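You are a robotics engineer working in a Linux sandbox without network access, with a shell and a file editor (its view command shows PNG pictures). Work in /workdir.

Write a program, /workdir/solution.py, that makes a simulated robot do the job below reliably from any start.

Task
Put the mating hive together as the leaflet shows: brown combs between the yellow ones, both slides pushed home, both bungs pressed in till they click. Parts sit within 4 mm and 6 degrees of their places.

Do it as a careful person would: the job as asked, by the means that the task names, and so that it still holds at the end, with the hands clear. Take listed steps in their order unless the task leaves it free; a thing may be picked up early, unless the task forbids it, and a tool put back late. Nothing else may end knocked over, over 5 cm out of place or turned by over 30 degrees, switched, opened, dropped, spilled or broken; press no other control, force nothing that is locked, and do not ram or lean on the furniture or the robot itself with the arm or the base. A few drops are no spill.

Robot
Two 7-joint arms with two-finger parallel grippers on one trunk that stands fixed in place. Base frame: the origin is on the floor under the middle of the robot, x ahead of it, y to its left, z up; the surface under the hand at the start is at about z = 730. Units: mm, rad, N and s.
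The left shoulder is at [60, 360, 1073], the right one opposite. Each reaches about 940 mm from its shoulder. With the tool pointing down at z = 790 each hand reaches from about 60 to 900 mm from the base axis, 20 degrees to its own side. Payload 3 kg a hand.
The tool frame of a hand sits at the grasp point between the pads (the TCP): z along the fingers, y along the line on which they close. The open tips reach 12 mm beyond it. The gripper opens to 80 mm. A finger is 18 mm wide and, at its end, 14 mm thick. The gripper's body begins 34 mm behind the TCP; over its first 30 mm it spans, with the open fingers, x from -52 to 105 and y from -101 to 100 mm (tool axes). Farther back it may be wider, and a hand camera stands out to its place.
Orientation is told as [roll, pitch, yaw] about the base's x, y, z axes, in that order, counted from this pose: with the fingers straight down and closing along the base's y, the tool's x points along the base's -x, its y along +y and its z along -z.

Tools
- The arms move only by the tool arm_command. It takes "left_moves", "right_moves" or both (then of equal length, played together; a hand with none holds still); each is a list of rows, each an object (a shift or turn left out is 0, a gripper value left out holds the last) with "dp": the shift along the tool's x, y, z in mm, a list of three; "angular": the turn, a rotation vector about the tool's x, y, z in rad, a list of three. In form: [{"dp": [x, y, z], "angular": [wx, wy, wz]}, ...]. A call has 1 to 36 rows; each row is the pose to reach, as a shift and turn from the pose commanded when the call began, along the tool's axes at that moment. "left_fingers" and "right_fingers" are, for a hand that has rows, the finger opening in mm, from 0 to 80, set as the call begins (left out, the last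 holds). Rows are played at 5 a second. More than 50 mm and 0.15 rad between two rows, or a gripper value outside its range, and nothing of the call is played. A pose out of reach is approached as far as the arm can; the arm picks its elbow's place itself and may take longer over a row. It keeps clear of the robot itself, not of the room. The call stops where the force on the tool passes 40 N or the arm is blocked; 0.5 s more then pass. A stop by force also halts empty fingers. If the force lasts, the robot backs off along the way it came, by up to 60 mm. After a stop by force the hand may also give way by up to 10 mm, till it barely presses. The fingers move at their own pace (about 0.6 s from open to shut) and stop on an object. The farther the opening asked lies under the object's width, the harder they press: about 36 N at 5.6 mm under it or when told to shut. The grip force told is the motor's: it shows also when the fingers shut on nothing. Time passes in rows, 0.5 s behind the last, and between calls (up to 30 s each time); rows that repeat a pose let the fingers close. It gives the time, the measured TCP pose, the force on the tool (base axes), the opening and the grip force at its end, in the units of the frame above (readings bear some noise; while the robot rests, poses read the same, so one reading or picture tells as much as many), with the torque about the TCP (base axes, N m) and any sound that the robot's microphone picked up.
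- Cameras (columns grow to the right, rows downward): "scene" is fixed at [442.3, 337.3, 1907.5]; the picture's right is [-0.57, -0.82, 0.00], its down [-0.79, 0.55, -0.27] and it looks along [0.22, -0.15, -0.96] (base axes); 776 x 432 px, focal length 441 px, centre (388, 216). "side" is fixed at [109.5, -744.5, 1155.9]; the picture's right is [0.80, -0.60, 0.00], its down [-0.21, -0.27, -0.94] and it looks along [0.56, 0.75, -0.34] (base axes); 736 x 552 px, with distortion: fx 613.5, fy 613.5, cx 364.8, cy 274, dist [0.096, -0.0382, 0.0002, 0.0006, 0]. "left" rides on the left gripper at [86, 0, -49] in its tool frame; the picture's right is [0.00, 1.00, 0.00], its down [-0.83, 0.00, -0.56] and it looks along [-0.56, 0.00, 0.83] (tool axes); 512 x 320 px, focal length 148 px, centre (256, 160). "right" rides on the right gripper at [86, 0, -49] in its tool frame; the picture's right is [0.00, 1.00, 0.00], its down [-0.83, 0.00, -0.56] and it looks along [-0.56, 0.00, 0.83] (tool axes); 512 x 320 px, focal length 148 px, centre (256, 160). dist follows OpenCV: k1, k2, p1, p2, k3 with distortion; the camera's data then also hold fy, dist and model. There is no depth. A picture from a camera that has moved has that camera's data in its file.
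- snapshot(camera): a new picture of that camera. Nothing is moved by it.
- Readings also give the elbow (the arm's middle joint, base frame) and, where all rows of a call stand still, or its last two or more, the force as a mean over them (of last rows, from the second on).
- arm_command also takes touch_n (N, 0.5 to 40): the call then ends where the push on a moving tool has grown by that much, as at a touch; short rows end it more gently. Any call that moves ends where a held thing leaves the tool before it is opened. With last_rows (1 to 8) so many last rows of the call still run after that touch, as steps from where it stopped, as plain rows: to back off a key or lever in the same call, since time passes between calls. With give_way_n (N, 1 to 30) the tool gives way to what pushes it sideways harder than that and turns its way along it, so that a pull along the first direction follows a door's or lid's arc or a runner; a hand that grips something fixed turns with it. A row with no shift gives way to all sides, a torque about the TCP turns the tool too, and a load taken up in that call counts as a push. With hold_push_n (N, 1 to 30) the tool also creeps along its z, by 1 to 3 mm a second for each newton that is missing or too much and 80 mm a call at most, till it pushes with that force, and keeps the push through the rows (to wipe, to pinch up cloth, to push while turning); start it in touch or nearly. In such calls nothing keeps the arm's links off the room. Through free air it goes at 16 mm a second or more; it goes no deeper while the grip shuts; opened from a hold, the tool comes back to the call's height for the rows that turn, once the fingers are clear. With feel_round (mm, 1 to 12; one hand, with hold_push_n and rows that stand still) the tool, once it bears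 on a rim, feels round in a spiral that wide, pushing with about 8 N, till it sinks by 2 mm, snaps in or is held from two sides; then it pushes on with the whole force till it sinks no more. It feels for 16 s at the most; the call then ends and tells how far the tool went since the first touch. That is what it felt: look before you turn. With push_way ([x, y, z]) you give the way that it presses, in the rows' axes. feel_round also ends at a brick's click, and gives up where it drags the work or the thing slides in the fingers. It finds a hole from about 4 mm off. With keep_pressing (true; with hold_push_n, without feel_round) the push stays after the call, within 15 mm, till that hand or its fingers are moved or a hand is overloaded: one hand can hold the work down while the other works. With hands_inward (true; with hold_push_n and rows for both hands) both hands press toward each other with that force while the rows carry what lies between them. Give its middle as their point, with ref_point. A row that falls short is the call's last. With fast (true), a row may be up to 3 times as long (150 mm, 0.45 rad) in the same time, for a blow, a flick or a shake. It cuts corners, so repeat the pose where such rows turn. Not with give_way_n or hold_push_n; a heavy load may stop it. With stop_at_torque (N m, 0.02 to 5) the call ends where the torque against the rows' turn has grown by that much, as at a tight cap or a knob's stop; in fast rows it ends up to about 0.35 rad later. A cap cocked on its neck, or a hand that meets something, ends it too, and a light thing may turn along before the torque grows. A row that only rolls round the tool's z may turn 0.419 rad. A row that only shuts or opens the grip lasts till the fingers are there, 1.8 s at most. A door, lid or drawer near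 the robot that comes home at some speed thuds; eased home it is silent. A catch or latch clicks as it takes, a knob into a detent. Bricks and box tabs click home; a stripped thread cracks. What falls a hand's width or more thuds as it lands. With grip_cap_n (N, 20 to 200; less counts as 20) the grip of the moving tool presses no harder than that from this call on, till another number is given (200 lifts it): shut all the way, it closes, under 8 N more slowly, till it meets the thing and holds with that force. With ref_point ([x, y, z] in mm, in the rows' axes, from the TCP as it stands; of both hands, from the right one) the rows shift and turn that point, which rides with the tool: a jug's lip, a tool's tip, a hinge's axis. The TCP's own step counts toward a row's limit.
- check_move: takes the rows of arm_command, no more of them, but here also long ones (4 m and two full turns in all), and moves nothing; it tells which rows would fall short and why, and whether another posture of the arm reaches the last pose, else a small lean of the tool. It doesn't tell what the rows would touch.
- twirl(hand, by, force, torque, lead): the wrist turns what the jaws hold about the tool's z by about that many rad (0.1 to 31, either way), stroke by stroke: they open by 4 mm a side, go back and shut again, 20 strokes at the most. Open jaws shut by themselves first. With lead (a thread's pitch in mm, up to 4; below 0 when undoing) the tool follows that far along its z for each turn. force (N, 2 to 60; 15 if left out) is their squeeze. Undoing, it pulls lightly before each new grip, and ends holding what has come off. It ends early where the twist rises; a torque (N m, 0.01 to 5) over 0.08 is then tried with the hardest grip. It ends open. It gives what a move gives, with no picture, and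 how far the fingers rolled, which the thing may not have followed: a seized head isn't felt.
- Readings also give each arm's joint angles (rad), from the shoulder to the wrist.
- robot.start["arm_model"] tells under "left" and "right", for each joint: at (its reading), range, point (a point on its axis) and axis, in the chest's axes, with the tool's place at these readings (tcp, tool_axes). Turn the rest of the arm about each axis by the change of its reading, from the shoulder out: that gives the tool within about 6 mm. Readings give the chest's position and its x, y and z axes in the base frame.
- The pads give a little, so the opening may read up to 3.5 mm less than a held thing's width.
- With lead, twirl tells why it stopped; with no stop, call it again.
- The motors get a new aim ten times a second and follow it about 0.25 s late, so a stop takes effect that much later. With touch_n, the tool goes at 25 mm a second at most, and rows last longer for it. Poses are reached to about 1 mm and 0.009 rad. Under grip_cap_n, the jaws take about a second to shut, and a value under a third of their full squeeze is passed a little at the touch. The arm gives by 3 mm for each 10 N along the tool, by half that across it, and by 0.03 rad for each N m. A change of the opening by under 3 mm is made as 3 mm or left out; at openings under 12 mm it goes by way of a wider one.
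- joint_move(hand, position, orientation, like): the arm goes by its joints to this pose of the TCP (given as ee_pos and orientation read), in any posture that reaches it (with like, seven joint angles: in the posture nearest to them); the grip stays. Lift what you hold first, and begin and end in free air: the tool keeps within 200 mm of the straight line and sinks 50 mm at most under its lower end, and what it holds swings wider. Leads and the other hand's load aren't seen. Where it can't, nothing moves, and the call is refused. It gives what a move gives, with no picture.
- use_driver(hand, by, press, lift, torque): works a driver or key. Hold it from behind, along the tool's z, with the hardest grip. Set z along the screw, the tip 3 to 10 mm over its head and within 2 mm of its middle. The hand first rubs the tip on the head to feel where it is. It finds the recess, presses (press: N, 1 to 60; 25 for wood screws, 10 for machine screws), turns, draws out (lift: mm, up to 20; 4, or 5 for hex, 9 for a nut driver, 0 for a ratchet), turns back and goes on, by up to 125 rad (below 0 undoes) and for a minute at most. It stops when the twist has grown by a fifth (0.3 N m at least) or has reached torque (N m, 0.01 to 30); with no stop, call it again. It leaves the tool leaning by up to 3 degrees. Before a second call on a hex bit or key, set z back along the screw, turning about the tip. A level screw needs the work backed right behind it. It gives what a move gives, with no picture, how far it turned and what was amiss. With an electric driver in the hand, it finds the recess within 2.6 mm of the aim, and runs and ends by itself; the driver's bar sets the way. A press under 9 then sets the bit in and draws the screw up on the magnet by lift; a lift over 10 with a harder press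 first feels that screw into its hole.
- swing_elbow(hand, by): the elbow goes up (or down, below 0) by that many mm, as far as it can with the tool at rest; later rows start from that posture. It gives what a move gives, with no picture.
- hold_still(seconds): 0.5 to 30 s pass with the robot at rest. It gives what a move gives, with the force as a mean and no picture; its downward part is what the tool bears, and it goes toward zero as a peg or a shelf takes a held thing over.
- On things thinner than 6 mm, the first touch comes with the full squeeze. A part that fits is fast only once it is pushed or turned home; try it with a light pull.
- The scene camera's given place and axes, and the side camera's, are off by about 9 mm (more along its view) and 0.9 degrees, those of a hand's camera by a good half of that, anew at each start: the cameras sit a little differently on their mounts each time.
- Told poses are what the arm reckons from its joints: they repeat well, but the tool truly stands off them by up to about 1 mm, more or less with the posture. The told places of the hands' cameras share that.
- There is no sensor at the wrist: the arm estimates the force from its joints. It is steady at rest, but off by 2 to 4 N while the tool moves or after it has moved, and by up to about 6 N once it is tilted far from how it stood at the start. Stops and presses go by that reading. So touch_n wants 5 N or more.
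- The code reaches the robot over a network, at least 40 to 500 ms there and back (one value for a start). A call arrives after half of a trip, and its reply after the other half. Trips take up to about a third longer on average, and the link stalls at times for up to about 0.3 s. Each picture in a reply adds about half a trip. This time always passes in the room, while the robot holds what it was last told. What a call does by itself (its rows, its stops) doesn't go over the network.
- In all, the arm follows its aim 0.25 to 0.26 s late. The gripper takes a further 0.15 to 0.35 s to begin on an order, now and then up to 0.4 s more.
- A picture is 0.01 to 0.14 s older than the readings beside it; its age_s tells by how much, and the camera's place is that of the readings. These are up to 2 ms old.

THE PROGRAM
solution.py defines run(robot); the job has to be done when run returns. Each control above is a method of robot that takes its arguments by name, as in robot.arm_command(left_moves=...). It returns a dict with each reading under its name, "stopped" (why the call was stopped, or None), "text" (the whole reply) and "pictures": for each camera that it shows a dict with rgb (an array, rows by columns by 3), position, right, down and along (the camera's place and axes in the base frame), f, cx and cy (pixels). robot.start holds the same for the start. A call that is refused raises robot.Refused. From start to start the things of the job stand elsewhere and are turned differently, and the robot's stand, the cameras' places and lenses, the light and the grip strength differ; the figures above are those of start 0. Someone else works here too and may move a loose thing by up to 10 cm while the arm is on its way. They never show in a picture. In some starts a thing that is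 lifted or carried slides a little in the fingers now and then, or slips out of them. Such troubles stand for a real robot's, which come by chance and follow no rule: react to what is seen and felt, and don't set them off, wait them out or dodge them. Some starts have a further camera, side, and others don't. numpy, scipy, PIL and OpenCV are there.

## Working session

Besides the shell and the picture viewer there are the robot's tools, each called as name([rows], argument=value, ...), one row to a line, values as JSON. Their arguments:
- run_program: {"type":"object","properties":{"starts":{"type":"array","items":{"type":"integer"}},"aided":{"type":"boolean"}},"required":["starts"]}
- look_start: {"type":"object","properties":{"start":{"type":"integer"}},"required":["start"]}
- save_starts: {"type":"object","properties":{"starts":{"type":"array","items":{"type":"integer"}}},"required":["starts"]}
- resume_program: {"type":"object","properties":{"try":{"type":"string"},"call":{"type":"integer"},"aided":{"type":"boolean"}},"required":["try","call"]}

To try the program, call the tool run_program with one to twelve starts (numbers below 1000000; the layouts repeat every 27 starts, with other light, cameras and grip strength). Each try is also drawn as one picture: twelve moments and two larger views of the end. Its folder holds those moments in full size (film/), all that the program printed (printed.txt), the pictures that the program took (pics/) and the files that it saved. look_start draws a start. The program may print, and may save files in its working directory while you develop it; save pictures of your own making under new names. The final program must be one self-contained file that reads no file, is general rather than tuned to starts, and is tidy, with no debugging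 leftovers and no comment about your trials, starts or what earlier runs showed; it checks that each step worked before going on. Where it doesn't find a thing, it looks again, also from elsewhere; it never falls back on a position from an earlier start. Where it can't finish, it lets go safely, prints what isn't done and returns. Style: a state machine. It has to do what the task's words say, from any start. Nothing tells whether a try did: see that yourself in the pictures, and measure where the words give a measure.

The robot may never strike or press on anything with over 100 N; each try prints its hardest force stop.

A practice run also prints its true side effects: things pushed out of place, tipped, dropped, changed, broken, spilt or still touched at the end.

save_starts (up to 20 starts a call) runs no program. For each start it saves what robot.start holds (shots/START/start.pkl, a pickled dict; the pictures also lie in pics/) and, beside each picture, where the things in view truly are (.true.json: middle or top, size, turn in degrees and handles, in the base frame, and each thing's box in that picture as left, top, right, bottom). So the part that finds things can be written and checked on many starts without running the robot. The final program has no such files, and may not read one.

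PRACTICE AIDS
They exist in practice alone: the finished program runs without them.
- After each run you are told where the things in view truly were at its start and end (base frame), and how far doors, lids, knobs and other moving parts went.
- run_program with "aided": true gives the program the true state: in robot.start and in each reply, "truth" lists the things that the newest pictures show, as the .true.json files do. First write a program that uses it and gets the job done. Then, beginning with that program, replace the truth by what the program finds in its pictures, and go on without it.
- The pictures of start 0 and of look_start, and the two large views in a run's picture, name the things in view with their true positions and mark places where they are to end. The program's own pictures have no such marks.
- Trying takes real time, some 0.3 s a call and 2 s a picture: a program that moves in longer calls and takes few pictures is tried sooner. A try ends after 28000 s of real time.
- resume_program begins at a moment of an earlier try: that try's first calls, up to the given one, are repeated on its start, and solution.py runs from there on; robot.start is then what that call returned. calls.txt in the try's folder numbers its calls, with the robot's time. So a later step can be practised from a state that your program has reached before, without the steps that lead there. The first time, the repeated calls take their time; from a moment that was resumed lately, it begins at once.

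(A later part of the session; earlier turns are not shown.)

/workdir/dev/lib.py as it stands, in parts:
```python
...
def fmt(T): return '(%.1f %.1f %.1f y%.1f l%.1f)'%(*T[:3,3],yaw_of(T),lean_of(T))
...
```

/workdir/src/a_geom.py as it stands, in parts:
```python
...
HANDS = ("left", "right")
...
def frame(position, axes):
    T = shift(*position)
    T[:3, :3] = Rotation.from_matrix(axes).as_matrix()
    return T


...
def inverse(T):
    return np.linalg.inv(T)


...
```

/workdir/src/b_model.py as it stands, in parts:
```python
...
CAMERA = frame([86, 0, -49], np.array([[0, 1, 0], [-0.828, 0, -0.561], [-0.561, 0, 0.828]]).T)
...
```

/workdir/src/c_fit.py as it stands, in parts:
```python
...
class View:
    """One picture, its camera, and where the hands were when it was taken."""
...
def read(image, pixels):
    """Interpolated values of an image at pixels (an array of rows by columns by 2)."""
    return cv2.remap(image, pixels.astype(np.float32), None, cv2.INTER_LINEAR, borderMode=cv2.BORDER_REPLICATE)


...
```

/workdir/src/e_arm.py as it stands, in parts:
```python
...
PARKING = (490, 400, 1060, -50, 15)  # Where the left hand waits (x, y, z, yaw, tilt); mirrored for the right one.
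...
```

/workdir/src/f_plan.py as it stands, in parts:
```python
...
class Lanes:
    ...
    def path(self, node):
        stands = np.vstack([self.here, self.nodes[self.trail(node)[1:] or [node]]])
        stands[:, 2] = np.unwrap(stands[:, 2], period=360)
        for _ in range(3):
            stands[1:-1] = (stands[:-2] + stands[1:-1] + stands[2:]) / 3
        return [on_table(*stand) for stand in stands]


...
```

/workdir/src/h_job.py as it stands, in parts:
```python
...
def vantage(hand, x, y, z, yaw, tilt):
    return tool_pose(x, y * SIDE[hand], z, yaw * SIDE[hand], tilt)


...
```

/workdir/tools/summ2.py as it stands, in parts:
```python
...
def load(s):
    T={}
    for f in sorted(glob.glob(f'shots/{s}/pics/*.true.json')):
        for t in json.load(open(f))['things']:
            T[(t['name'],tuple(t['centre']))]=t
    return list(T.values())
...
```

View /tmp/a.png

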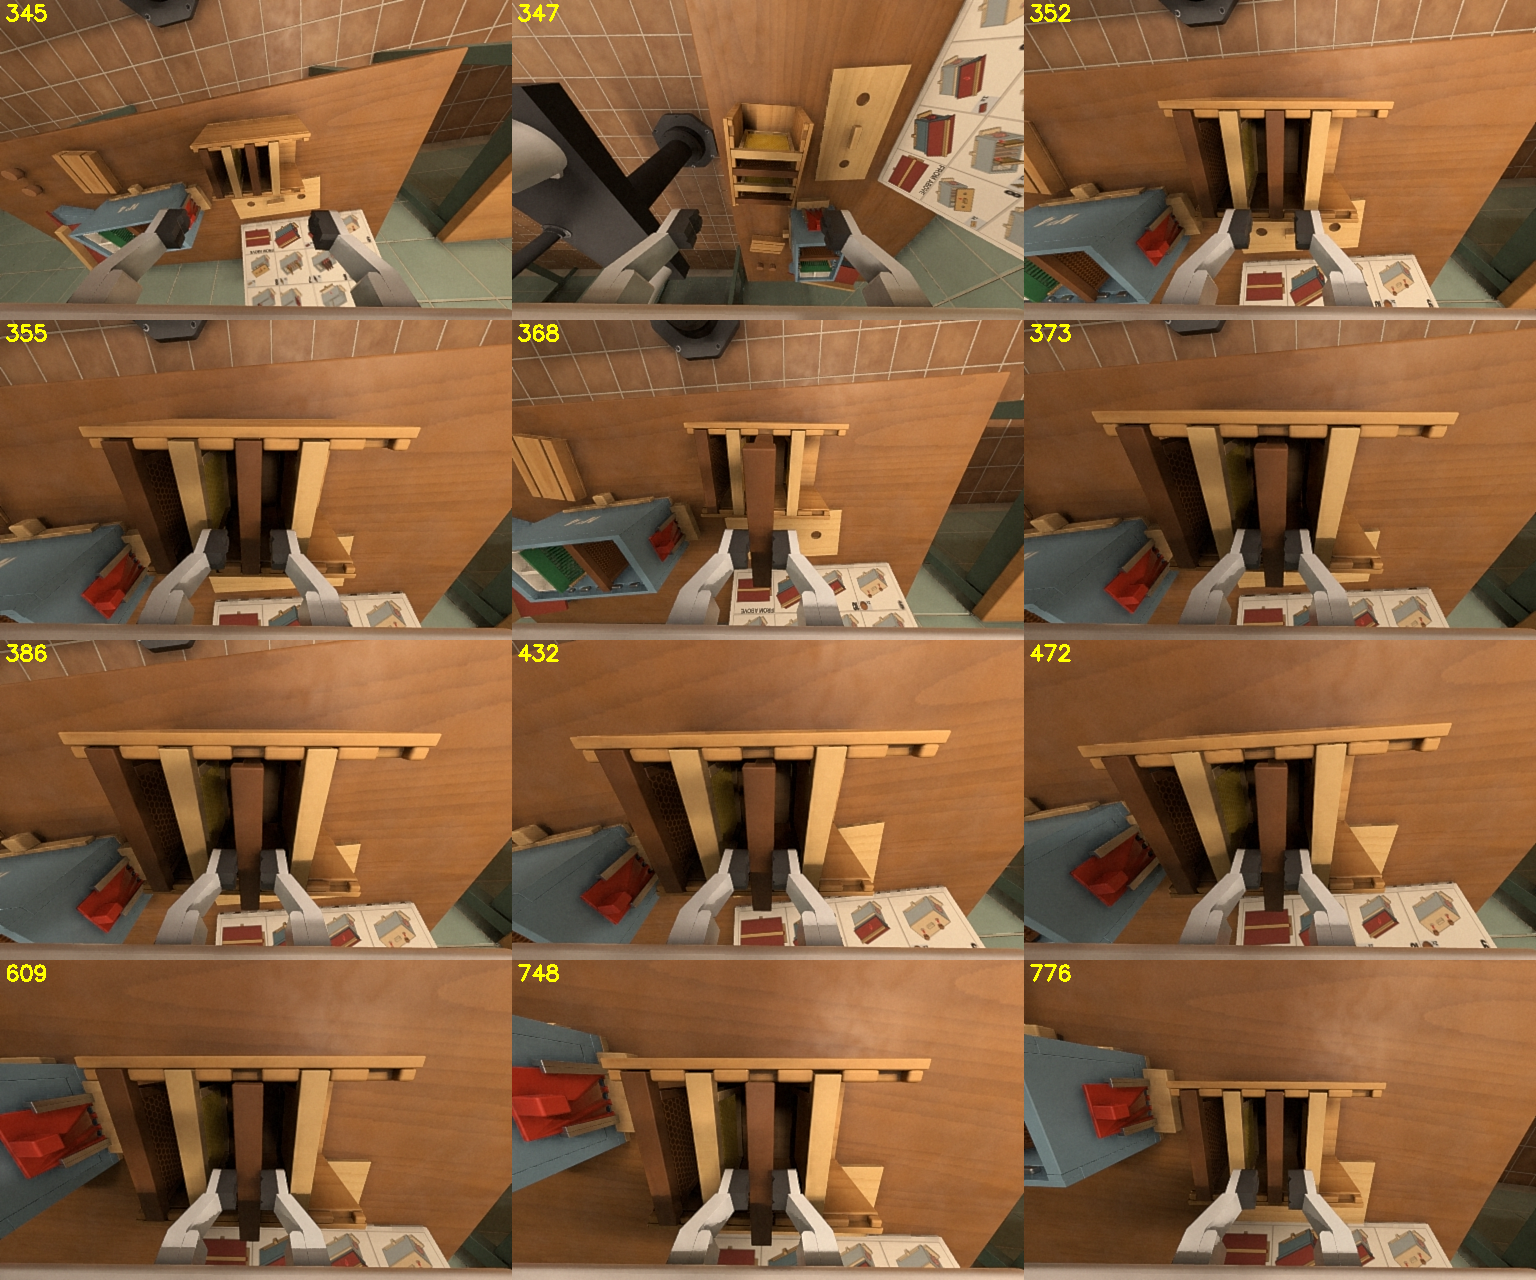

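```bash
cd /workdir && sed -n '340,372p' runs/067_start361/calls.txt | tr '\n' ';'; grep -n "^SLOT_WAYS" -A3 src/f_plan.py; cat > /tmp/v10.py <<'E'
exec(open('/workdir/dev/lib.py').read())
np.set_printoptions(precision=1,suppress=True,linewidth=200)
d='/workdir/runs/067_start361/pics/'
m={c:np.eye(4) for c in HANDS}
def cam(n,h):
    j=json.load(open(d+'%03d_%s.json'%(n,h)));j['rgb']=cv2.imread(d+'%03d_%s.png'%(n,h))[:,:,::-1];return j
def tool(j): return frame(j['position'],np.array([j[k] for k in('right','down','along')]).T)@inverse(CAMERA)
def pair(n,op=15):
    a=cam(n,'left');b=cam(n+1,'right') if os.path.exists(d+'%03d_right.png'%(n+1)) else None
    T=dict(left=tool(a),right=tool(b) if b else vantage('right',*PARKING))
    return [View(h,j,m,T,dict(left=op,right=80)) for h,j in (('left',a),('right',b)) if j]
ims=[]
for n in (312,316,355,361,368,373,386):
    V=pair(n);print(n,fmt(V[0].tools['left']))
    ims+= [cv2.resize(np.clip(v.rgb,0,255).astype('u1')[:,:,::-1],None,fx=1.5,fy=1.5) for v in V] if n in(312,361,368,373) else []
cv2.imwrite('/tmp/a.png',np.vstack([np.hstack(ims[i:i+2]) for i in (0,2,4,6)]))
E
timeout 60 python /tmp/v10.py
```

```text
340 749.1 s arm_command;341 750.5 s arm_command;342 750.6 s snapshot;343 750.8 s snapshot;344 752.9 s arm_command;345 753.0 s snapshot;346 753.1 s snapshot;347 755.1 s arm_command;348 755.1 s snapshot;349 755.3 s snapshot;350 757.4 s arm_command;351 757.5 s snapshot;352 757.7 s snapshot;353 761.2 s arm_command;354 762.6 s arm_command;355 762.7 s snapshot;356 762.8 s snapshot;357 764.9 s arm_command;358 765.0 s snapshot;359 765.1 s snapshot;360 767.0 s arm_command;361 767.1 s snapshot;362 767.3 s snapshot;363 769.2 s arm_command;364 769.3 s snapshot;365 769.5 s snapshot;366 772.7 s arm_command;367 774.3 s arm_command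;368 774.4 s snapshot;369 774.5 s snapshot;370 775.9 s arm_command;371 776.0 s snapshot;372 776.2 s snapshot;36:SLOT_WAYS = {"rack": ((108, 0), [(9, 2)]), "block": ((30, 0), [(20, 14)])}
37-
38-
39-class Place:
312 (787.7 31.3 966.9 y5.1 l170.3)
316 (791.1 30.9 870.8 y5.5 l171.9)
355 (632.8 355.3 866.1 y176.2 l170.9)
361 (786.2 65.2 967.3 y5.1 l169.5)
368 (634.3 356.6 962.1 y176.4 l168.3)
373 (641.0 354.5 864.7 y176.0 l172.0)
386 (653.1 354.6 861.3 y174.6 l172.5)
```

View /tmp/a.png

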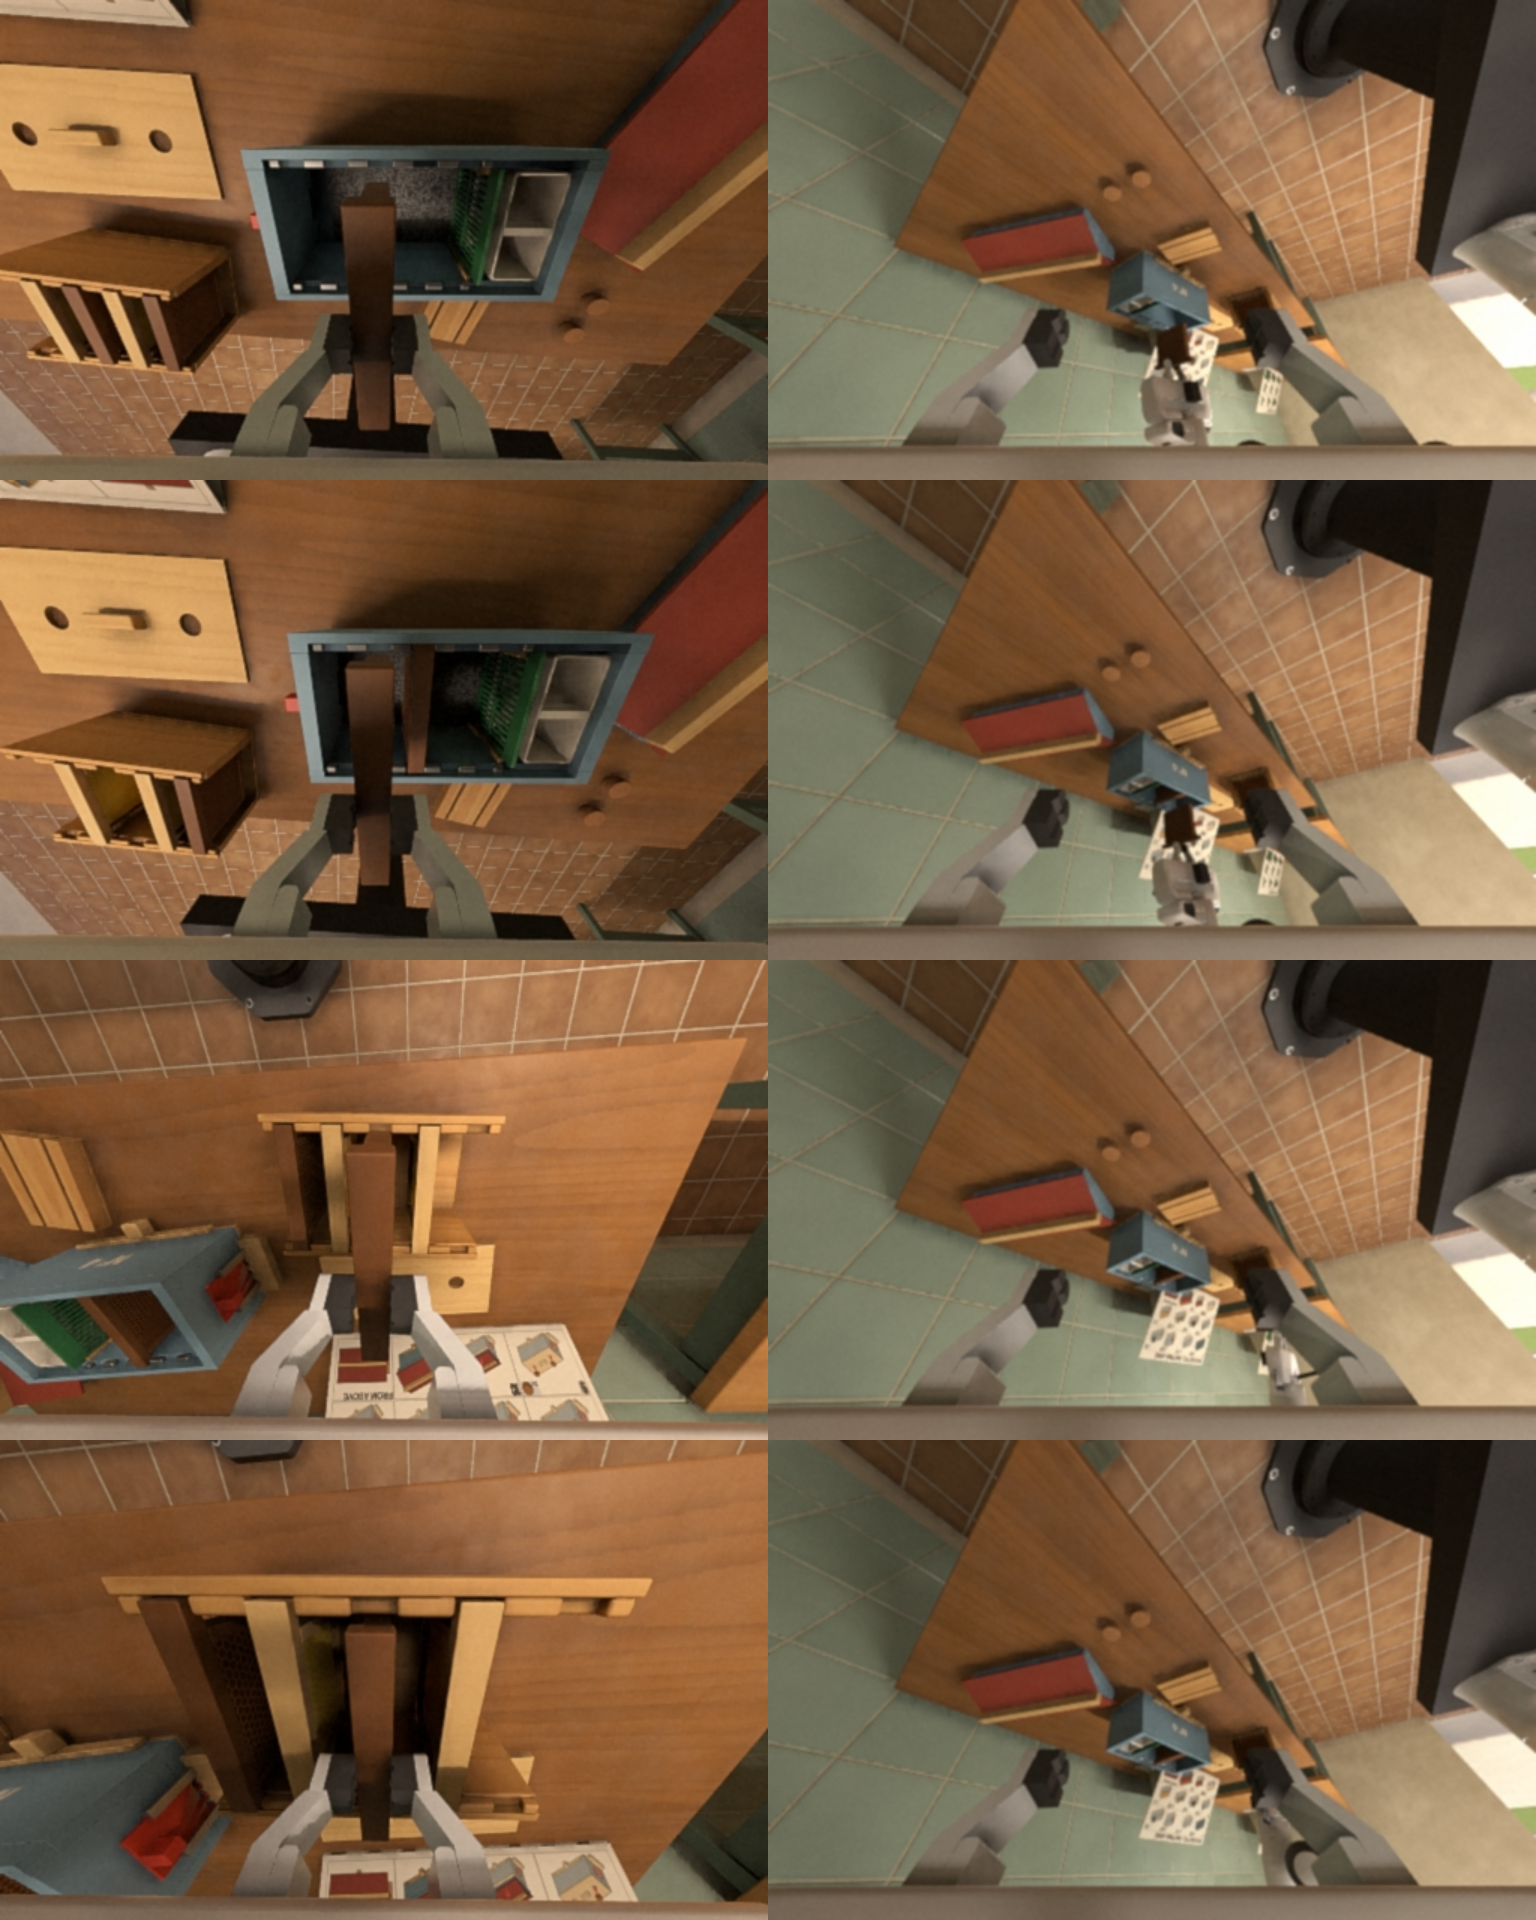

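```bash
cd /workdir && cmp solution.py clean_066.py && echo same && wc -l solution.py src/*.py && timeout 20 python -c "import solution; print('ok')"
```

```text
same
  2695 solution.py
   212 src/a_geom.py
   100 src/b_model.py
   228 src/c_fit.py
   274 src/d_find.py
   178 src/d_hunt.py
   196 src/e_arm.py
   811 src/f_plan.py
   198 src/g_bench.py
   494 src/h_job.py
     4 src/z_run.py
  5390 total
ok
```

```bash
cd /workdir && timeout 10 cat src/h_job.py | head -420
```

```text
# ---------------------------------------------------------- the state machine

# Two rounds of the bench, as poses of the left hand (x, y, z, yaw, tilt); mirrored for the right one.
TOURS = ([(600, 300, 1080, 0, -15), (690, 170, 1060, -35, -5), (790, 300, 1050, 0, 3), (700, 400, 1050, -90, -15),
          (690, 500, 1060, 30, -8)],
         [(640, 110, 1040, 0, -12), (770, 130, 1050, -40, 12), (700, 280, 1040, 40, -10), (780, 430, 1050, 10, 5),
          (620, 450, 1040, -30, -18)])
PATIENCE = 8  # Setbacks in one step.
MOST_MOVES = 20  # Plans for one step.
TIME_LIMIT = 2400
NUDGES = np.array([(0, 0), (0, 0), (1, 0), (-1, 0), (0, 1), (0, -1), (1, 1), (-1, 1), (-1, -1), (1, -1),
                   (2, 0), (-2, 0), (0, 2), (0, -2)])
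PLAY = {"floor": 2.0, "feeder": 1.7, "roof": 1.9}


def vantage(hand, x, y, z, yaw, tilt):
    return tool_pose(x, y * SIDE[hand], z, yaw * SIDE[hand], tilt)


class State(Enum):
    SURVEY = auto()
    CHOOSE = auto()
    PLAN = auto()
    APPROACH = auto()
    GRIP = auto()
    DRAG = auto()
    PULL = auto()
    CARRY = auto()
    INSERT = auto()
    RELEASE = auto()
    PUSH = auto()
    CHECK = auto()
    REVIEW = auto()
    RECOVER = auto()
    SEARCH = auto()
    FINISH = auto()
    END = auto()


class Job:
    """Each state is a method of the same name that gives the next state."""

    def __init__(self, robot):
        self.arms, self.bench, self.steps = Arms(robot), Bench(), leaflet()
        self.step, self.move, self.origin, self.lost, self.likely = self.steps[0], None, None, None, []
        self.reviews, self.tours = ["roof", None], 0

    def run(self, state=State.SURVEY):
        while state is not State.END:
            try:
                state = getattr(self, state.name.lower())()
            except (Trouble, Lost, self.arms.robot.Refused) as setback:
                print(f"{self.step.name}: {setback}")
                self.step.setbacks += 1
                self.lost = getattr(setback, "thing", None)
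                hopeless = self.step.setbacks > PATIENCE + 3 * bool(self.bench.held)
                state = State.END if state is State.FINISH else State.FINISH if hopeless else State.RECOVER

    # Helpers

    def go(self, hand, end, opening, **options):
        """Takes a hand, with what it holds, to a pose by a clear route."""
        arms = self.arms
        load = self.bench.held if self.bench.held and self.bench.held.hand == hand else None
        if max(apart(arms.tool(hand), end)) < 1.5 and (load or abs(arms.opening(hand) - opening) < 3):
            return
        path = route(hand, arms.tool(hand), end, max(opening, arms.opening(hand)), self.bench.standing, load)
        if path is None:
            raise Trouble("no clear route")
        arms.travel(hand, *path, fingers=None if load else opening, **options)

    def park(self, hand):
        self.go(hand, vantage(hand, *PARKING), 80)
        if self.arms.wound_up(hand):
            self.arms.unwind(hand)
        self.arms.raise_elbow(hand)

    def unwind(self, hand):
        """Has a wound-up arm change its posture, high up and as much nearer to its shoulder as that takes."""
        arms = self.arms
        high = shift(z=max(TABLE + 300 - arms.tool(hand)[2, 3], 1)) @ arms.tool(hand)
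        inward = (vantage(hand, *PARKING) - high)[:3, 3] * [1, 1, 0]
        for _ in range(10):  # With a joint at its end, the arm climbs only bit by bit.
            if arms.tool(hand)[2, 3] > TABLE + 230 or arms.move(hand, high, pace=15) != OUT_OF_REACH:
                break
        for share in (0, 0.3, 0.6):
            arms.move(hand, shift(*inward * share) @ high, pace=15)
            if arms.tool(hand)[2, 3] < TABLE + 200 or arms.unwind(hand):
                break

    def reach(self, hand, end, opening):
        """Takes an empty hand to its next work, with the other one out of the way."""
        self.park(OTHER[hand])
        self.go(hand, end, opening)
        if self.arms.wound_up(hand):
            self.unwind(hand)
            self.go(hand, end, opening)
        self.arms.raise_elbow(hand)

    def rise(self, hand, height=HOVER, spare=0):
        arms, tool = self.arms, self.arms.tool(hand)
        path = [within_reach(hand, above(tool, z), 2 + spare * z / height) for z in (2, 25, height)]
        stopped = arms.move(hand, *path, pace=15)
        if stopped == OUT_OF_REACH and arms.wound_up(hand):
            self.unwind(hand)
        elif stopped:
            raise Trouble(f"the {hand} hand can't rise: {stopped}")

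    def look(self):
        return [self.arms.snapshot(hand) for hand in HANDS]

    def tour(self):
        """Views of the whole bench from the free hands, from other places than the last time."""
        views, held = [], self.bench.held
        hands = without(HANDS, held and held.hand)
        for hand in hands:
            self.park(hand)
        if held:
            self.withdraw()
            self.go(held.hand, shift(z=40) @ vantage(held.hand, *PARKING), 0, pace=25, spin=5)
        for hand in hands:
            for spot in TOURS[self.tours % 2]:
                self.go(hand, vantage(hand, *spot), 80)
                views.append(self.arms.snapshot(hand))
            self.park(hand)
        self.tours += 1
        return views

    def circle(self, spot, height, slant=1 / 3):
        """Views of one spot from all round it, from that height over it or as low as there is room."""
        hand, views = "left" if spot[1] > 0 else "right", []
        for twist_angle in (70, -10, -90, -170):
            turned = Posture(hand, tool_pose(max(spot[0], 560), *spot[1:])).twisted(twist_angle)
            ends = (within_reach(hand, turned @ shift(slant * z, 0, -z)) for z in range(int(height), 400, 15))
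            for end in itertools.islice((end for end in ends if hand_clear(hand, end, 80, self.bench.standing, 20)), 1):
                self.reach(hand, end, 80)
            views.append(self.arms.snapshot(hand))
        return views

    def hunt(self, thing, views, radius):
        """Searches these views for a part that may have fallen over, and looks from close by if they leave a doubt."""
        bench, last = self.bench, thing.pose
        certain = bench.find_fallen(thing, views, radius, self.likely)
        toppled_feeder = thing.kind == "feeder" and lean_of(thing.pose) > 20  # Its opening shows only from the side.
        if certain and thing.kind != "bung" and not toppled_feeder:
            return True
        views = self.circle(thing.middle, 30 + 1.2 * thing.shape.radius, 0.7 if toppled_feeder else 1 / 3)
        if bench.find_fallen(thing, views, 50, self.likely):
            return True
        bench.hand_over(thing, last)
        return False

    def holding(self, offset):
        """The tool pose that has the held thing at that offset from its place."""
        return self.move.place.at(offset) @ inverse(self.move.thing.pose)

    def watch(self, margin=0.22):
        """Measures the thing in hand and its host in the same pictures; gives how far out of its place it is."""
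        thing, hand, _, place, _ = self.move
        views = self.look()
        self.bench.measure_held(thing, views, margin)
        if place.host:
            self.bench.measure(place.host, views, (5, 3, 2))
        return place.miss(self.arms.tool(hand) @ thing.pose)[0]

    def align(self, offset):
        for _ in range(3):
            self.arms.travel(self.move.hand, self.holding(offset), pace=5, touch_n=9)
            self.watch()
            if max(apart(self.arms.aims[self.move.hand], self.holding(offset))) < 0.8:
                break

    def thread(self, first, last, aside):
        """Takes the thing in hand past a catch, trying a little to each side if it snags."""
        thing, hand, _, place, _ = self.move
        level = thing.kind == "floor"  # Its thin edge is stroked down over the slot till it finds it.
        across = np.array([UP, 0 * UP]) if level else turn("z", 25 * self.step.setbacks)[:2, :3]
        stroke = 2.5 * UP * level
        marks = ((first + 4, 1), (0.8 * first + 0.2 * last, 1), (0.2 * first + 0.8 * last, -1), (last, 0))
        for nudge in NUDGES[:4 if level else None] @ across * PLAY.get(thing.kind, 1.4):
            offsets = [place.outward * out + stroke * share + aside + nudge for out, share in marks]
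            self.align(offsets[0])
            touched = self.arms.move(hand, *map(self.holding, offsets), pace=1.5, touch_n=8)
            if touched:
                self.check_grip()
                self.arms.travel(hand, shift(*place.host.pose[:3, :3] @ place.outward * 3) @ self.arms.tool(hand), pace=2)
            if self.watch(0.1 if touched else 0.22) < last + (5 if level else 2.5) and not touched:
                return
        raise Trouble("it doesn't go in")

    def check_grip(self):
        if self.arms.opening(self.move.hand) < self.move.grip.width / 2:
            raise Trouble("the fingers are empty")

    def withdraw(self):
        """Eases the thing in hand out of where it is."""
        thing, hand = self.move[:2]
        tool, way = self.arms.tool(hand), 22 * UP
        if thing.kind == "floor":
            slot = self.steps[0].places(self.bench.all("body")[0])[0]
            out, aside = slot.miss(tool @ thing.pose)
            if -5 < out < 134 and np.linalg.norm(aside) < 7:
                way = slot.host.pose[:3, :3] @ slot.outward * (136 - out)
        self.arms.travel(hand, shift(*way) @ tool, pace=5)

    def let_go(self, thing, opening, host=None):
        hand = thing.hand
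        self.bench.hand_over(thing, self.arms.tool(hand) @ thing.pose, host=host)
        self.arms.fingers(hand, opening)

    def next_step(self):
        return next((step for step in self.steps if not step.done), None)

    # States

    def survey(self):
        wanted, views = Counter(step.kind for step in self.steps) + Counter(["body"]), []
        for _ in range(3):
            views += self.tour()
            self.bench.things = identify(views[-20:])
            missing = wanted - Counter(thing.kind for thing in self.bench.things)
            if not missing and all(thing.is_sure for thing in self.bench.things if thing.kind not in FRAMES):
                break
        if missing:
            print("Not found:", ", ".join(missing))
        Planner.edge = Finder(views, self.bench.things).edge()
        return State.FINISH if missing else State.CHOOSE

    def choose(self):
        step = self.next_step()
        if self.reviews and self.reviews[0] == (step and step.kind):
            return State.REVIEW
        self.step = step or self.step
        return State.PLAN if step else State.FINISH

    def plan(self):
        step = self.step
        step.plans += 1
        if step.setbacks > PATIENCE or step.plans > MOST_MOVES or self.arms.reply["clock"] > TIME_LIMIT:
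            return State.FINISH
        parts = [step.thing] if step.thing else without(self.bench.all(step.kind), *(other.thing for other in self.steps))
        body, places = self.bench.all("body")[0], step.places(self.bench.all(step.host)[0])
        things = without(self.bench.things, *self.bench.ousted(parts))
        planners = [Planner(part, things) for part in sorted(parts, key=lambda part: (bool(part.host), part.rests))]
        ideas = [lambda: step.entered() and step.pushes < 3 and planners[0].push(step.place()),
                 lambda: step.kind == "grid" and parts[0].host and Stands(body, things).better(step, parts[0], 1.5),
                 *(partial(planner.direct if planner.thing.host else planner.find, places) for planner in planners),
                 lambda: step.entered() and planners[0].push(step.place()),
                 lambda: planners[0].find(places) if planners[0].thing.host else planners[0].free_up(places),
                 lambda: (step.entered() or not step.thing) and Stands(body, things).better(step, planners[0].thing),
                 lambda: planners[0].make_room(places, Planner.salvage),
                 lambda: planners[0].slide(places, 16),
                 lambda: planners[0].make_room(places, Planner.slide),
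                 lambda: not planners[0].thing.host and Stands(body, things).aside(step, planners[0].thing)]
        self.move = next(filter(None, (idea() for idea in ideas)), None)
        if self.move is None and max(step.misses()) < 7:
            print(f"{step.name}: it may be a little off its place, but can't be reached to mend that")
            step.accept()
            return State.CHOOSE
        if self.move is None:
            step.setbacks += 2
            raise Trouble("no way to do it")
        return {Transfer: State.APPROACH, Pull: State.PULL, Push: State.PUSH}[type(self.move)]

    def approach(self):
        thing, hand, grip, _, _ = self.move
        planned, kind, things = thing.pose, thing.kind, self.bench.things
        self.reach(hand, above(planned @ grip.taking, HOVER), grip.opening)
        views = self.look()
        self.bench.locate(thing, views)
        if thing.host and thing.host.kind == "rack":
            tell_apart(family(thing.host, things)[1:], views, things)
        return State.PLAN if thing.kind != kind or max(apart(planned, thing.pose)) > 5 else State.GRIP

    def grip(self):
        thing, hand, grip, place, track = self.move
        arms, planned = self.arms, thing.pose
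        arms.travel(hand, above(planned @ grip.taking, 28), pace=15)
        self.bench.locate(thing, [arms.snapshot(hand)], (4, 2))
        if apart(planned, thing.pose)[1] > 30:
            self.rise(hand, 45)
            return State.PLAN
        tool = thing.pose @ grip.taking
        self.bench.sightings.clear()
        arms.move(hand, above(tool, 28), above(tool, 2), tool, pace=3, touch_n=9)
        if max(apart(arms.tool(hand), tool)) > 2.5 or not -4 < arms.fingers(hand, 0) - grip.width < 4 + abs(grip.cant) / 2:
            thing.failed_grips.append((hand, grip))
            raise Lost(thing) if len(thing.failed_grips) % 2 == 0 else Trouble("the fingers didn't get hold of the part")
        if track:
            return State.DRAG
        self.origin = place if thing.host and thing.host.kind in ("body", "crown") else present_place(thing)
        self.bench.hand_over(thing, gripped(inverse(arms.tool(hand)) @ thing.pose, grip), hand)
        return State.CARRY

    def drag(self):
        thing, hand, grip, _, track = self.move
        # Scraping over the bench would shake the floor slide out, so once that is in the body is lifted a little.
        lift, tools = shift(z=12 if self.steps[0].thing else 2), [pose @ grip.pose for pose in track]
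        try:
            self.arms.travel(hand, lift @ self.arms.tool(hand), *(lift @ tool for tool in tools), pace=10, spin=2.5)
            self.arms.travel(hand, tools[-1], pace=3)
        finally:
            reached = self.arms.tool(hand) @ inverse(grip.pose)
            self.bench.relocate(thing, on_table(*reached[:2, 3], yaw_of(reached)))
        self.arms.fingers(hand, grip.opening)
        self.rise(hand)
        self.bench.measure(thing, self.look(), (10, 6, 3, 2))
        return State.PLAN

    def pull(self):
        thing, hand, point, press, way, place = self.move
        arms, planned = self.arms, thing.pose
        self.reach(hand, above(press, HOVER), 0)
        self.bench.measure(thing, self.look())
        if max(apart(planned, thing.pose)) > 5:
            return State.PLAN
        moved = (thing.middle - apply(planned, thing.shape.middle)) * [1, 1, 0]
        self.bench.sightings.clear()
        arms.travel(hand, shift(*moved) @ press, pace=12)
        if not arms.move(hand, shift(*moved - 24 * UP) @ press, pace=1.2, touch_n=7):
            raise Lost(thing)
        start = arms.tool(hand)
        arms.move(hand, shift(*way - moved) @ start, pace=6, hold_push_n=12, push_way=(start[:3, :3].T @ -UP).tolist())
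        if place:
            self.step.thing, thing.host = thing, place.host
            self.rise(hand, 45)
            return State.CHECK
        poses = towed(thing, point + moved, (arms.tool(hand) - start)[:3, 3] * [1, 1, 0])
        slider = Slider(thing, self.bench.things)
        (halfway, _), (thing.pose, thing.rests) = map(slider.landing, (poses[len(poses) // 2], poses[-1]))
        self.rise(hand)
        self.bench.measure(thing, self.look(), (12, 6, 3, 2), [poses[0], halfway])
        return State.PLAN

    def carry(self):
        _, hand, grip, place, _ = self.move
        self.withdraw()
        self.go(hand, within_reach(hand, shift(z=SAG) @ self.holding(place.way[0])), grip.width, pace=25, spin=5)
        return State.INSERT

    def insert(self):
        thing, hand, _, place, _ = self.move
        arms, end = self.arms, place.way[-1] @ place.outward
        out = self.watch(margin=0)
        if place.catches:
            before = place.outward * (place.catches[0][0] + 4)
            arms.travel(hand, *map(self.holding, [*place.way[:-1][:2], before]), pace=5, touch_n=9)
        for first, out in place.catches:
            # The roof has to pass the crown board, which may lie a little off the body, before it meets the body.
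            crown = thing.kind == "roof" and first > 15 and next(step for step in self.steps if step.kind == "crown")
            self.thread(first, out, crown.place().miss(crown.thing.pose)[1] if crown else 0)
        early = out > end + 9 and arms.move(hand, self.holding(place.outward * (end + 6)), pace=5, touch_n=10)
        if early and place.host:
            raise Trouble("it stops short of its place")
        firm = thing.kind == "gate" and bool(place.host)
        if not early:
            arms.move(hand, self.holding(place.outward * (end or (-8 if firm else -1.5))), pace=1.2, touch_n=16 if firm else 7)
        self.check_grip()
        return State.RELEASE

    def release(self):
        thing, hand, grip, place, _ = self.move
        self.let_go(thing, letting_go(thing, grip, place), place.host)
        if not place.host:
            thing.pose, thing.rests = place.settled, place is not self.origin or stands_on_bench(place.pose)
        elif place.host.kind == self.step.host:
            self.step.thing, self.step.pushes = thing, 0
        self.rise(hand, 45)
        return State.PLAN if self.step.entered() else State.CHECK

    def push(self):
        thing, hand, poke = self.move
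        step, arms, place = self.step, self.arms, self.step.place()

        def tool(out):
            return place.host.pose @ shift(*place.outward * out) @ poke

        self.reach(hand, above(tool(max(step.misses()[0], 0) + 9), 45), 0)
        self.bench.locate(thing, self.look(), place=place)
        if step.seated():
            step.accept()
            return State.CHOOSE
        if not step.entered():
            raise Trouble("it isn't in its way in")
        start, clicks = tool(max(step.misses()[0], 0) + 9), arms.clicks
        step.pushes += 1
        arms.travel(hand, above(start, 45), above(start, 2), start, pace=5, touch_n=9)
        if thing.kind == "floor":
            arms.move(hand, tool(-3), pace=2, touch_n=12)
        else:
            for depth, pace in ((5, 2), (10, 2), (15, 2), (20, 2), (30, 1 + step.pushes * 2)):
                if arms.move(hand, tool(-depth), pace=pace) or arms.clicks > clicks:
                    break
            step.clicked |= arms.clicks > clicks
        arms.travel(hand, tool(9), above(tool(9), 45), pace=8, fingers=None)
        thing.pose = place.host.pose @ place.pose
        return State.CHECK

    def check(self):
        thing, step = self.move.thing, self.step
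        if not (thing.host and thing.host.kind == step.host):
            self.bench.locate(thing, self.look(), (8, 5, 3, 2))
            return State.CHOOSE
        views = self.look()
        self.bench.locate(thing, views, place=step.place())
        if not step.seated():
            self.rise(self.move.hand, 50)
            self.bench.locate(thing, views + self.look(), place=step.place())
        if not step.seated():
            raise Trouble("it isn't home")
        step.accept()
        return State.CHOOSE

    def review(self):
        """Looks over the parts that later work can shift, before the roof goes on and at the end."""
        body, kinds = self.bench.all("body")[0], ("floor", "crown" if self.reviews.pop(0) else "roof")
        x, y, _ = apply(body.pose, [0, -50, 0])
        hand = "left" if y > 20 else "right"
```

```bash
cd /workdir && sed -n 420,494p src/h_job.py; timeout 10 cat src/g_bench.py
```

```text
        hand = "left" if y > 20 else "right"
        self.reach(hand, within_reach(hand, tool_pose(x, y, TABLE + 235, yaw_of(body.pose) + 90, 5)), 80)
        views = self.look()
        for step in self.steps:
            if step.done and step.kind in kinds:
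                self.bench.locate(step.thing, views, place=step.place())
                if step.seated(0.7):
                    step.accept()
                else:
                    step.done, step.pushes = False, 0
        return State.CHOOSE

    def recover(self):
        arms, held = self.arms, self.bench.held
        self.likely = []
        if self.step.kind == "roof" and not self.step.thing:  # The crown board may have shifted into its way.
            self.reviews = ["roof", None]
        if held and arms.fingers(held.hand, 0) < self.move.grip.width / 2:
            self.let_go(held, 30)
            self.lost, self.likely = held, [self.origin, self.move.place]
        elif held and not self.lost and (self.step.setbacks % 2 == 0 or self.step.setbacks > PATIENCE):
            held.failed_grips.append((held.hand, self.move.grip))
            self.move = self.move._replace(place=self.origin)
        for hand in without(HANDS, self.bench.held and self.bench.held.hand):
            if arms.tool(hand)[2, 3] < TABLE + 230:
                if isinstance(self.move, Transfer) and 2 < arms.opening(hand) < self.move.grip.opening - 3:
                    arms.fingers(hand, min(arms.opening(hand) + 8, self.move.grip.opening))
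                self.rise(hand, spare=5 * self.step.setbacks)
        for hand in filter(arms.wound_up, HANDS):
            if self.bench.held and held.hand == hand and held.kind == "floor":
                self.withdraw()
            self.unwind(hand)
        if self.bench.held:
            return State.SEARCH if self.lost else State.CARRY
        return State.SEARCH if self.lost or self.step.setbacks % 2 == 0 else State.CHOOSE

    def search(self):
        """Looks for a lost thing from here, then from all round it; failing that, looks at everything again."""
        lost, bench, dropped = self.lost, self.bench, bool(self.likely)
        may_lie = lost and lost.kind in PARTS and not bench.held
        found = lost and not (dropped or may_lie and lost.failed_grips) and bench.find_again(lost, self.look(), 170, 0.5)
        if may_lie and not found:
            views = self.circle(np.r_[lost.middle[:2], TABLE], 200 + lost.shape.radius)
            if lost.host:  # The mistake may be in where that stands.
                bench.shows(lost.host, views)
            found = self.hunt(lost, views, 200)
        if not found:
            views = self.tour()
            for thing in [thing for thing in bench.standing if not thing.host and thing is not lost]:
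                if not bench.shows(thing, nearest_views(views, thing, 5)):
                    bench.find_again(thing, views, 170, 0.4)
            if lost and not (self.hunt(lost, views, 450) if may_lie else bench.find_again(lost, views, 450, 0.4)):
                raise Lost(lost)
        if dropped:
            self.step.claim(lost, bench.all(self.step.host)[0])
        for step in self.steps:
            if step.thing and not (step.thing.host or step.thing.hand):
                step.claim(step.thing, bench.all(step.host)[0])
            step.done = step.done and step.seated(0.7)
        return State.CARRY if bench.held else State.CHOOSE

    def finish(self):
        for step in self.steps:
            if not step.done:
                print("Not done:", step.name)
        held = self.bench.held
        if held:
            hand, tool = held.hand, self.arms.tool(held.hand)
            lowest = apply(tool @ held.pose, held.shape.corners)[:, 2].min()
            self.arms.move(hand, shift(z=TABLE - lowest) @ tool, pace=4, touch_n=7)
            self.let_go(held, self.move.grip.opening)
            self.rise(hand)
        for hand in HANDS:
            self.park(hand)
        return State.END


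# ----------------------------------------------------------------- the bench

# How a part may have slid or swung between the pads, in the tool's frame.
SLIPS = [shift(x, 0, z) @ turn("y", angle) for x in range(-10, 11, 5) for z in range(-2, 17, 6) for angle in range(-16, 17, 8)]


class Lost(Exception):
    """A thing isn't where it was thought to be."""

    def __init__(self, thing):
        super().__init__(f"the {thing.kind} isn't where it was")
        self.thing = thing


def jolts(pose):
    """Shifts by which a thing at that pose may have been knocked aside."""
    ways = [apply(turn("z", yaw_of(pose) + angle), [1, 0, 0]) for angle in (0, 90, 180, 270)]
    return [shift(*way * distance) for way in ways for distance in (8, 16)]


def in_fingers(thing):
    """The prior for a held thing: it can slide and turn only in the plane of the pads."""
    return stiffness(thing.pose, (3, 0.8, 3), (1, 3, 0.8))


def untouched(thing):
    """The prior for a thing that has hardly moved, so that a poor view can't undo a good one."""
    return stiffness(thing.pose, (0.4, 0.4, 0.05), (0.03, 0.03, 0.2))


def gripped(pose, grip):
    """The pose in the tool's frame that a thing at that pose takes when the jaws shut on it."""
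    slack = untwist(pose @ grip.pose) * [1, 0, 1, 0, 1, 0]
    return twist(slack) @ inverse(grip.pose)


class Bench:
    """What is known of the things on the bench."""

    def __init__(self):
        self.things = []
        self.sightings = {}  # The views of each fallen part since anything was last touched.

    def all(self, kind):
        return [thing for thing in self.things if thing.kind == kind]

    @property
    def standing(self):
        return [thing for thing in self.things if not thing.hand]

    @property
    def held(self):
        return next((thing for thing in self.things if thing.hand and not thing.host), None)

    def ousted(self, parts):
        """The small things that one of these parts must have knocked away, since it lies where they stood."""
        return [thing for thing in without(self.things, *parts) if thing.kind in ("gate", "bung") and not thing.host
                and any(gap(thing.shape, thing.pose, part.shape, part.pose, 0) < -4 for part in parts)]

    def relocate(self, thing, pose):
        """Puts a thing at that pose; what it carries goes along."""
        moved = pose @ inverse(thing.pose)
        for member in family(thing, self.things):
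            member.pose = moved @ member.pose

    def hand_over(self, thing, pose, hand=None, host=None):
        """Notes that a thing, with what it carries, is now at that pose in a hand, or on a host or the bench."""
        self.relocate(thing, pose)
        thing.host, thing.rests = host, False
        for member in family(thing, self.things):
            member.hand = hand

    def _fit(self, thing, views, spans, starts, prior, favour=0.0):
        """Takes the best of the fits from these starting poses; the first one is favoured by that much."""
        results = []
        for start in starts:
            self.relocate(thing, start)
            fit({thing: prior(thing)}, views, self.things, spans)
            results.append((thing.match + thing.weakest + favour * (not results), thing.match, thing.weakest, thing.pose))
            thing.pose = start
        _, thing.match, thing.weakest, pose = max(results, key=lambda result: result[0])
        self.relocate(thing, pose)

    def measure(self, thing, views, spans=(6, 3, 2), guesses=(), favour=0.0):
        """Corrects the pose of a standing thing from these views; raises Lost if they don't show it."""
        before = thing.pose
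        if thing.rests and lean_of(before) < 5:
            before = on_table(*before[:2, 3], yaw_of(before))
        self._fit(thing, views, spans, [before, *guesses], loose, favour)
        if thing.weakest < 0.5 and (not thing.host or thing.kind == "crown"):
            starts = [thing.pose] + [jolt @ thing.pose for jolt in jolts(thing.pose)]
            self._fit(thing, views, spans, starts, loose, 0.12 * bool(thing.host))
        plausible = thing.match > 0.45 and (thing.seen > 200 or max(apart(before, thing.pose)) < 2.5)
        least = (0.27 if thing.host else 0.33 if plausible else 0.39) - 0.07 * thing.false_alarms
        if thing.weakest < least or thing.match < 0.25 < thing.seen / 40:
            self.relocate(thing, before)
            raise Lost(thing)
        moved = np.linalg.norm(thing.middle - apply(before, thing.shape.middle))
        far_off = thing.grain > 3.2 and not thing.host
        if thing.seen < 15 or far_off and moved < 3 * thing.grain:
            self.relocate(thing, before)  # Too little of it shows, or too far off, to tell this from the camera's own error.
        elif thing.rests:
            self._has_stayed(thing, views, before, untouched, 0.22 if far_off else 0.1)
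        elif thing in self.sightings and moved < 25:  # How far off it lies shows only from several sides.
            self.sightings[thing] += views
            self._fit(thing, self.sightings[thing], (4, 2), [before, thing.pose], loose)

    def shows(self, thing, views):
        """Measures a standing thing; gives whether these views show it near where it was."""
        try:
            self.measure(thing, views, (3, 2) if thing.host else (6, 3, 2))
        except Lost:
            return False
        return True

    def _has_stayed(self, thing, views, before, prior, margin):
        """Gives up a new fit for one close to the pose before, unless the new one is by that margin better."""
        pose, match, weakest = thing.pose, thing.match, thing.weakest
        self._fit(thing, views, (2,), [before], prior)
        if (match - thing.match) / 2 + weakest - thing.weakest < margin:
            return True
        self.relocate(thing, pose)
        thing.match, thing.weakest = match, weakest
        return False

    def measure_held(self, thing, views, margin):
        """Corrects the pose of a thing between the fingers, if another one fits by that margin better."""
        before = thing.pose
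        self._fit(thing, views, (5, 3, 2), [before], in_fingers)
        if thing.match < 0.6 or thing.weakest < 0.42:
            first, score = thing.pose, thing.match + thing.weakest
            self._fit(thing, views, (4, 2), [slip @ before for slip in SLIPS], in_fingers)
            if thing.match + thing.weakest < score + 0.1:
                self._fit(thing, views, (2,), [first], in_fingers)
        if margin and self._has_stayed(thing, views, before, lambda _: stiffness(before, 0.5, 0.5), margin):
            self.relocate(thing, before)

    def locate(self, thing, views, spans=(6, 3, 2), place=None):
        """Measures a thing after what it stands on, trying it also all along the last of its way into that place."""
        # Little of the body shows from over a bung, so there the crown board tells whether the hive has moved.
        if thing.host and not (thing.kind == "bung" and self.shows(thing.host, views) and thing.host.weakest > 0.5):
            self.locate(thing.host, views, spans)
        guesses = [place.at(place.outward * out) for out in (0, 5, 10, 15)] if place else []
        if place and thing.kind in FRAMES:  # One that is in line with its notches has dropped into them.
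            thing.pose, guesses[0] = guesses[0], thing.pose
        if thing.kind == "gate" and not thing.host:  # From afar, its tab may have been overlooked.
            flipped = (thing.pose @ about([0, 0, 37], turn(axis, 180)) for axis in ("x" if thing.rests else "xyz"))
            guesses = [pose for pose in flipped if apply(pose, thing.shape.corners)[:, 2].min() > TABLE - 5]
        # A small part's height shows poorly from above, so it takes a clearly better fit to overrule the expected one.
        favour = 0.25 * bool(place and thing.kind not in ("floor", "crown"))
        self.measure(thing, views, (3, 2) if thing.host else spans, guesses, favour)

    @staticmethod
    def _upright(thing, finder, radius, places):
        """The best candidate for a lost thing: in one of these places, or standing within that radius of where it was."""
        likely = [Thing(thing.kind, thing.pose, thing.rests, thing.host)] + [
            Thing(thing.kind, place.at(), not place.host and stands_on_bench(place.pose), place.host) for place in places]
        found = finder.best(likely, (5, 3, 2))
        if found and found.weakest > 0.5:
            return found
        return max(found, finder.find(thing.kind, np.r_[thing.middle[:2], radius]), key=credit)

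    def _adopt(self, thing, found):
        flips = FLIPS if thing.kind in ("rack", "block", "crown") else FLIPS[:1]
        if thing.kind == "bung" and 45 < lean_of(found.pose) < 135:  # It is round, so any side may count as the lower one.
            flips = [turn("z", np.degrees(np.arctan2(*-found.pose[2, 1::-1])))]
        self.sightings.pop(thing, None)
        thing.false_alarms = thing.false_alarms + 1 if np.linalg.norm(found.middle - thing.middle) < 4 else 0
        self.relocate(thing, min((found.pose @ flip for flip in flips), key=lambda pose: apart(pose, thing.pose)[1]))
        thing.rests, thing.host, thing.match, thing.weakest = found.rests, found.host, found.match, found.weakest

    def find_again(self, thing, views, radius, least, places=()):
        """Searches these views for a thing that may have been moved; gives whether it is found."""
        found = self._upright(thing, Finder(views, without(self.standing, *family(thing, self.things))), radius, places)
        if found and found.weakest >= least:
            self._adopt(thing, found)
        return bool(found and found.weakest >= least)

    def find_fallen(self, thing, views, radius, places):
        """Puts a part that may have fallen over where it most likely lies; gives whether that is certain."""
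        finder = Finder(views, without(self.standing, *family(thing, self.things)))
        upright = self._upright(thing, finder, radius, places)
        seeds = [place.at() for place in places] + ([upright.pose] if upright else [])
        found = Hunt(thing.kind, views, finder.known).find(thing.pose, radius, seeds)
        # On the bench, a bung may lie in deep shade.
        least = 0.6 if thing.kind != "bung" else 0.3 if found.middle[2] > TABLE + 20 else 0.04
        certain = found.match + found.weakest > 1.12 and found.paint > least
        sideways = thing.kind == "grid" and certain and lean_of(found.pose) > 45
        if upright and upright.match + upright.weakest > found.match + found.weakest - 0.1 and not sideways:
            same_spot = np.linalg.norm((upright.middle - found.middle) * [1, 1, 0.6]) < 15
            if same_spot or not certain and upright.host and thing.kind != "bung":
                found, certain = upright, certain or upright.weakest > 0.5
        self._adopt(thing, found)
        if not thing.host:
            self.sightings[thing] = nearest_views(views, thing, 5)
        return certain
```

```bash
cd /workdir && ls -dt tries/* 2>/dev/null | head -14; ls -t | head -30
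```

```text
runs
clean_066.py
solution.py
src_bak_14
shots
dev
__pycache__
src
src_bak_13
src_bak_12
src_bak_11
src_bak_10
v
src_bak_9
src_bak_8
src_bak_7
src_bak_6
src_bak_5
src_bak_4
src_bak_3
src_bak_2
src_bak_1
src_bak_0
tools
pics
start0
clean_064.py
clean_038.py
mk2
```

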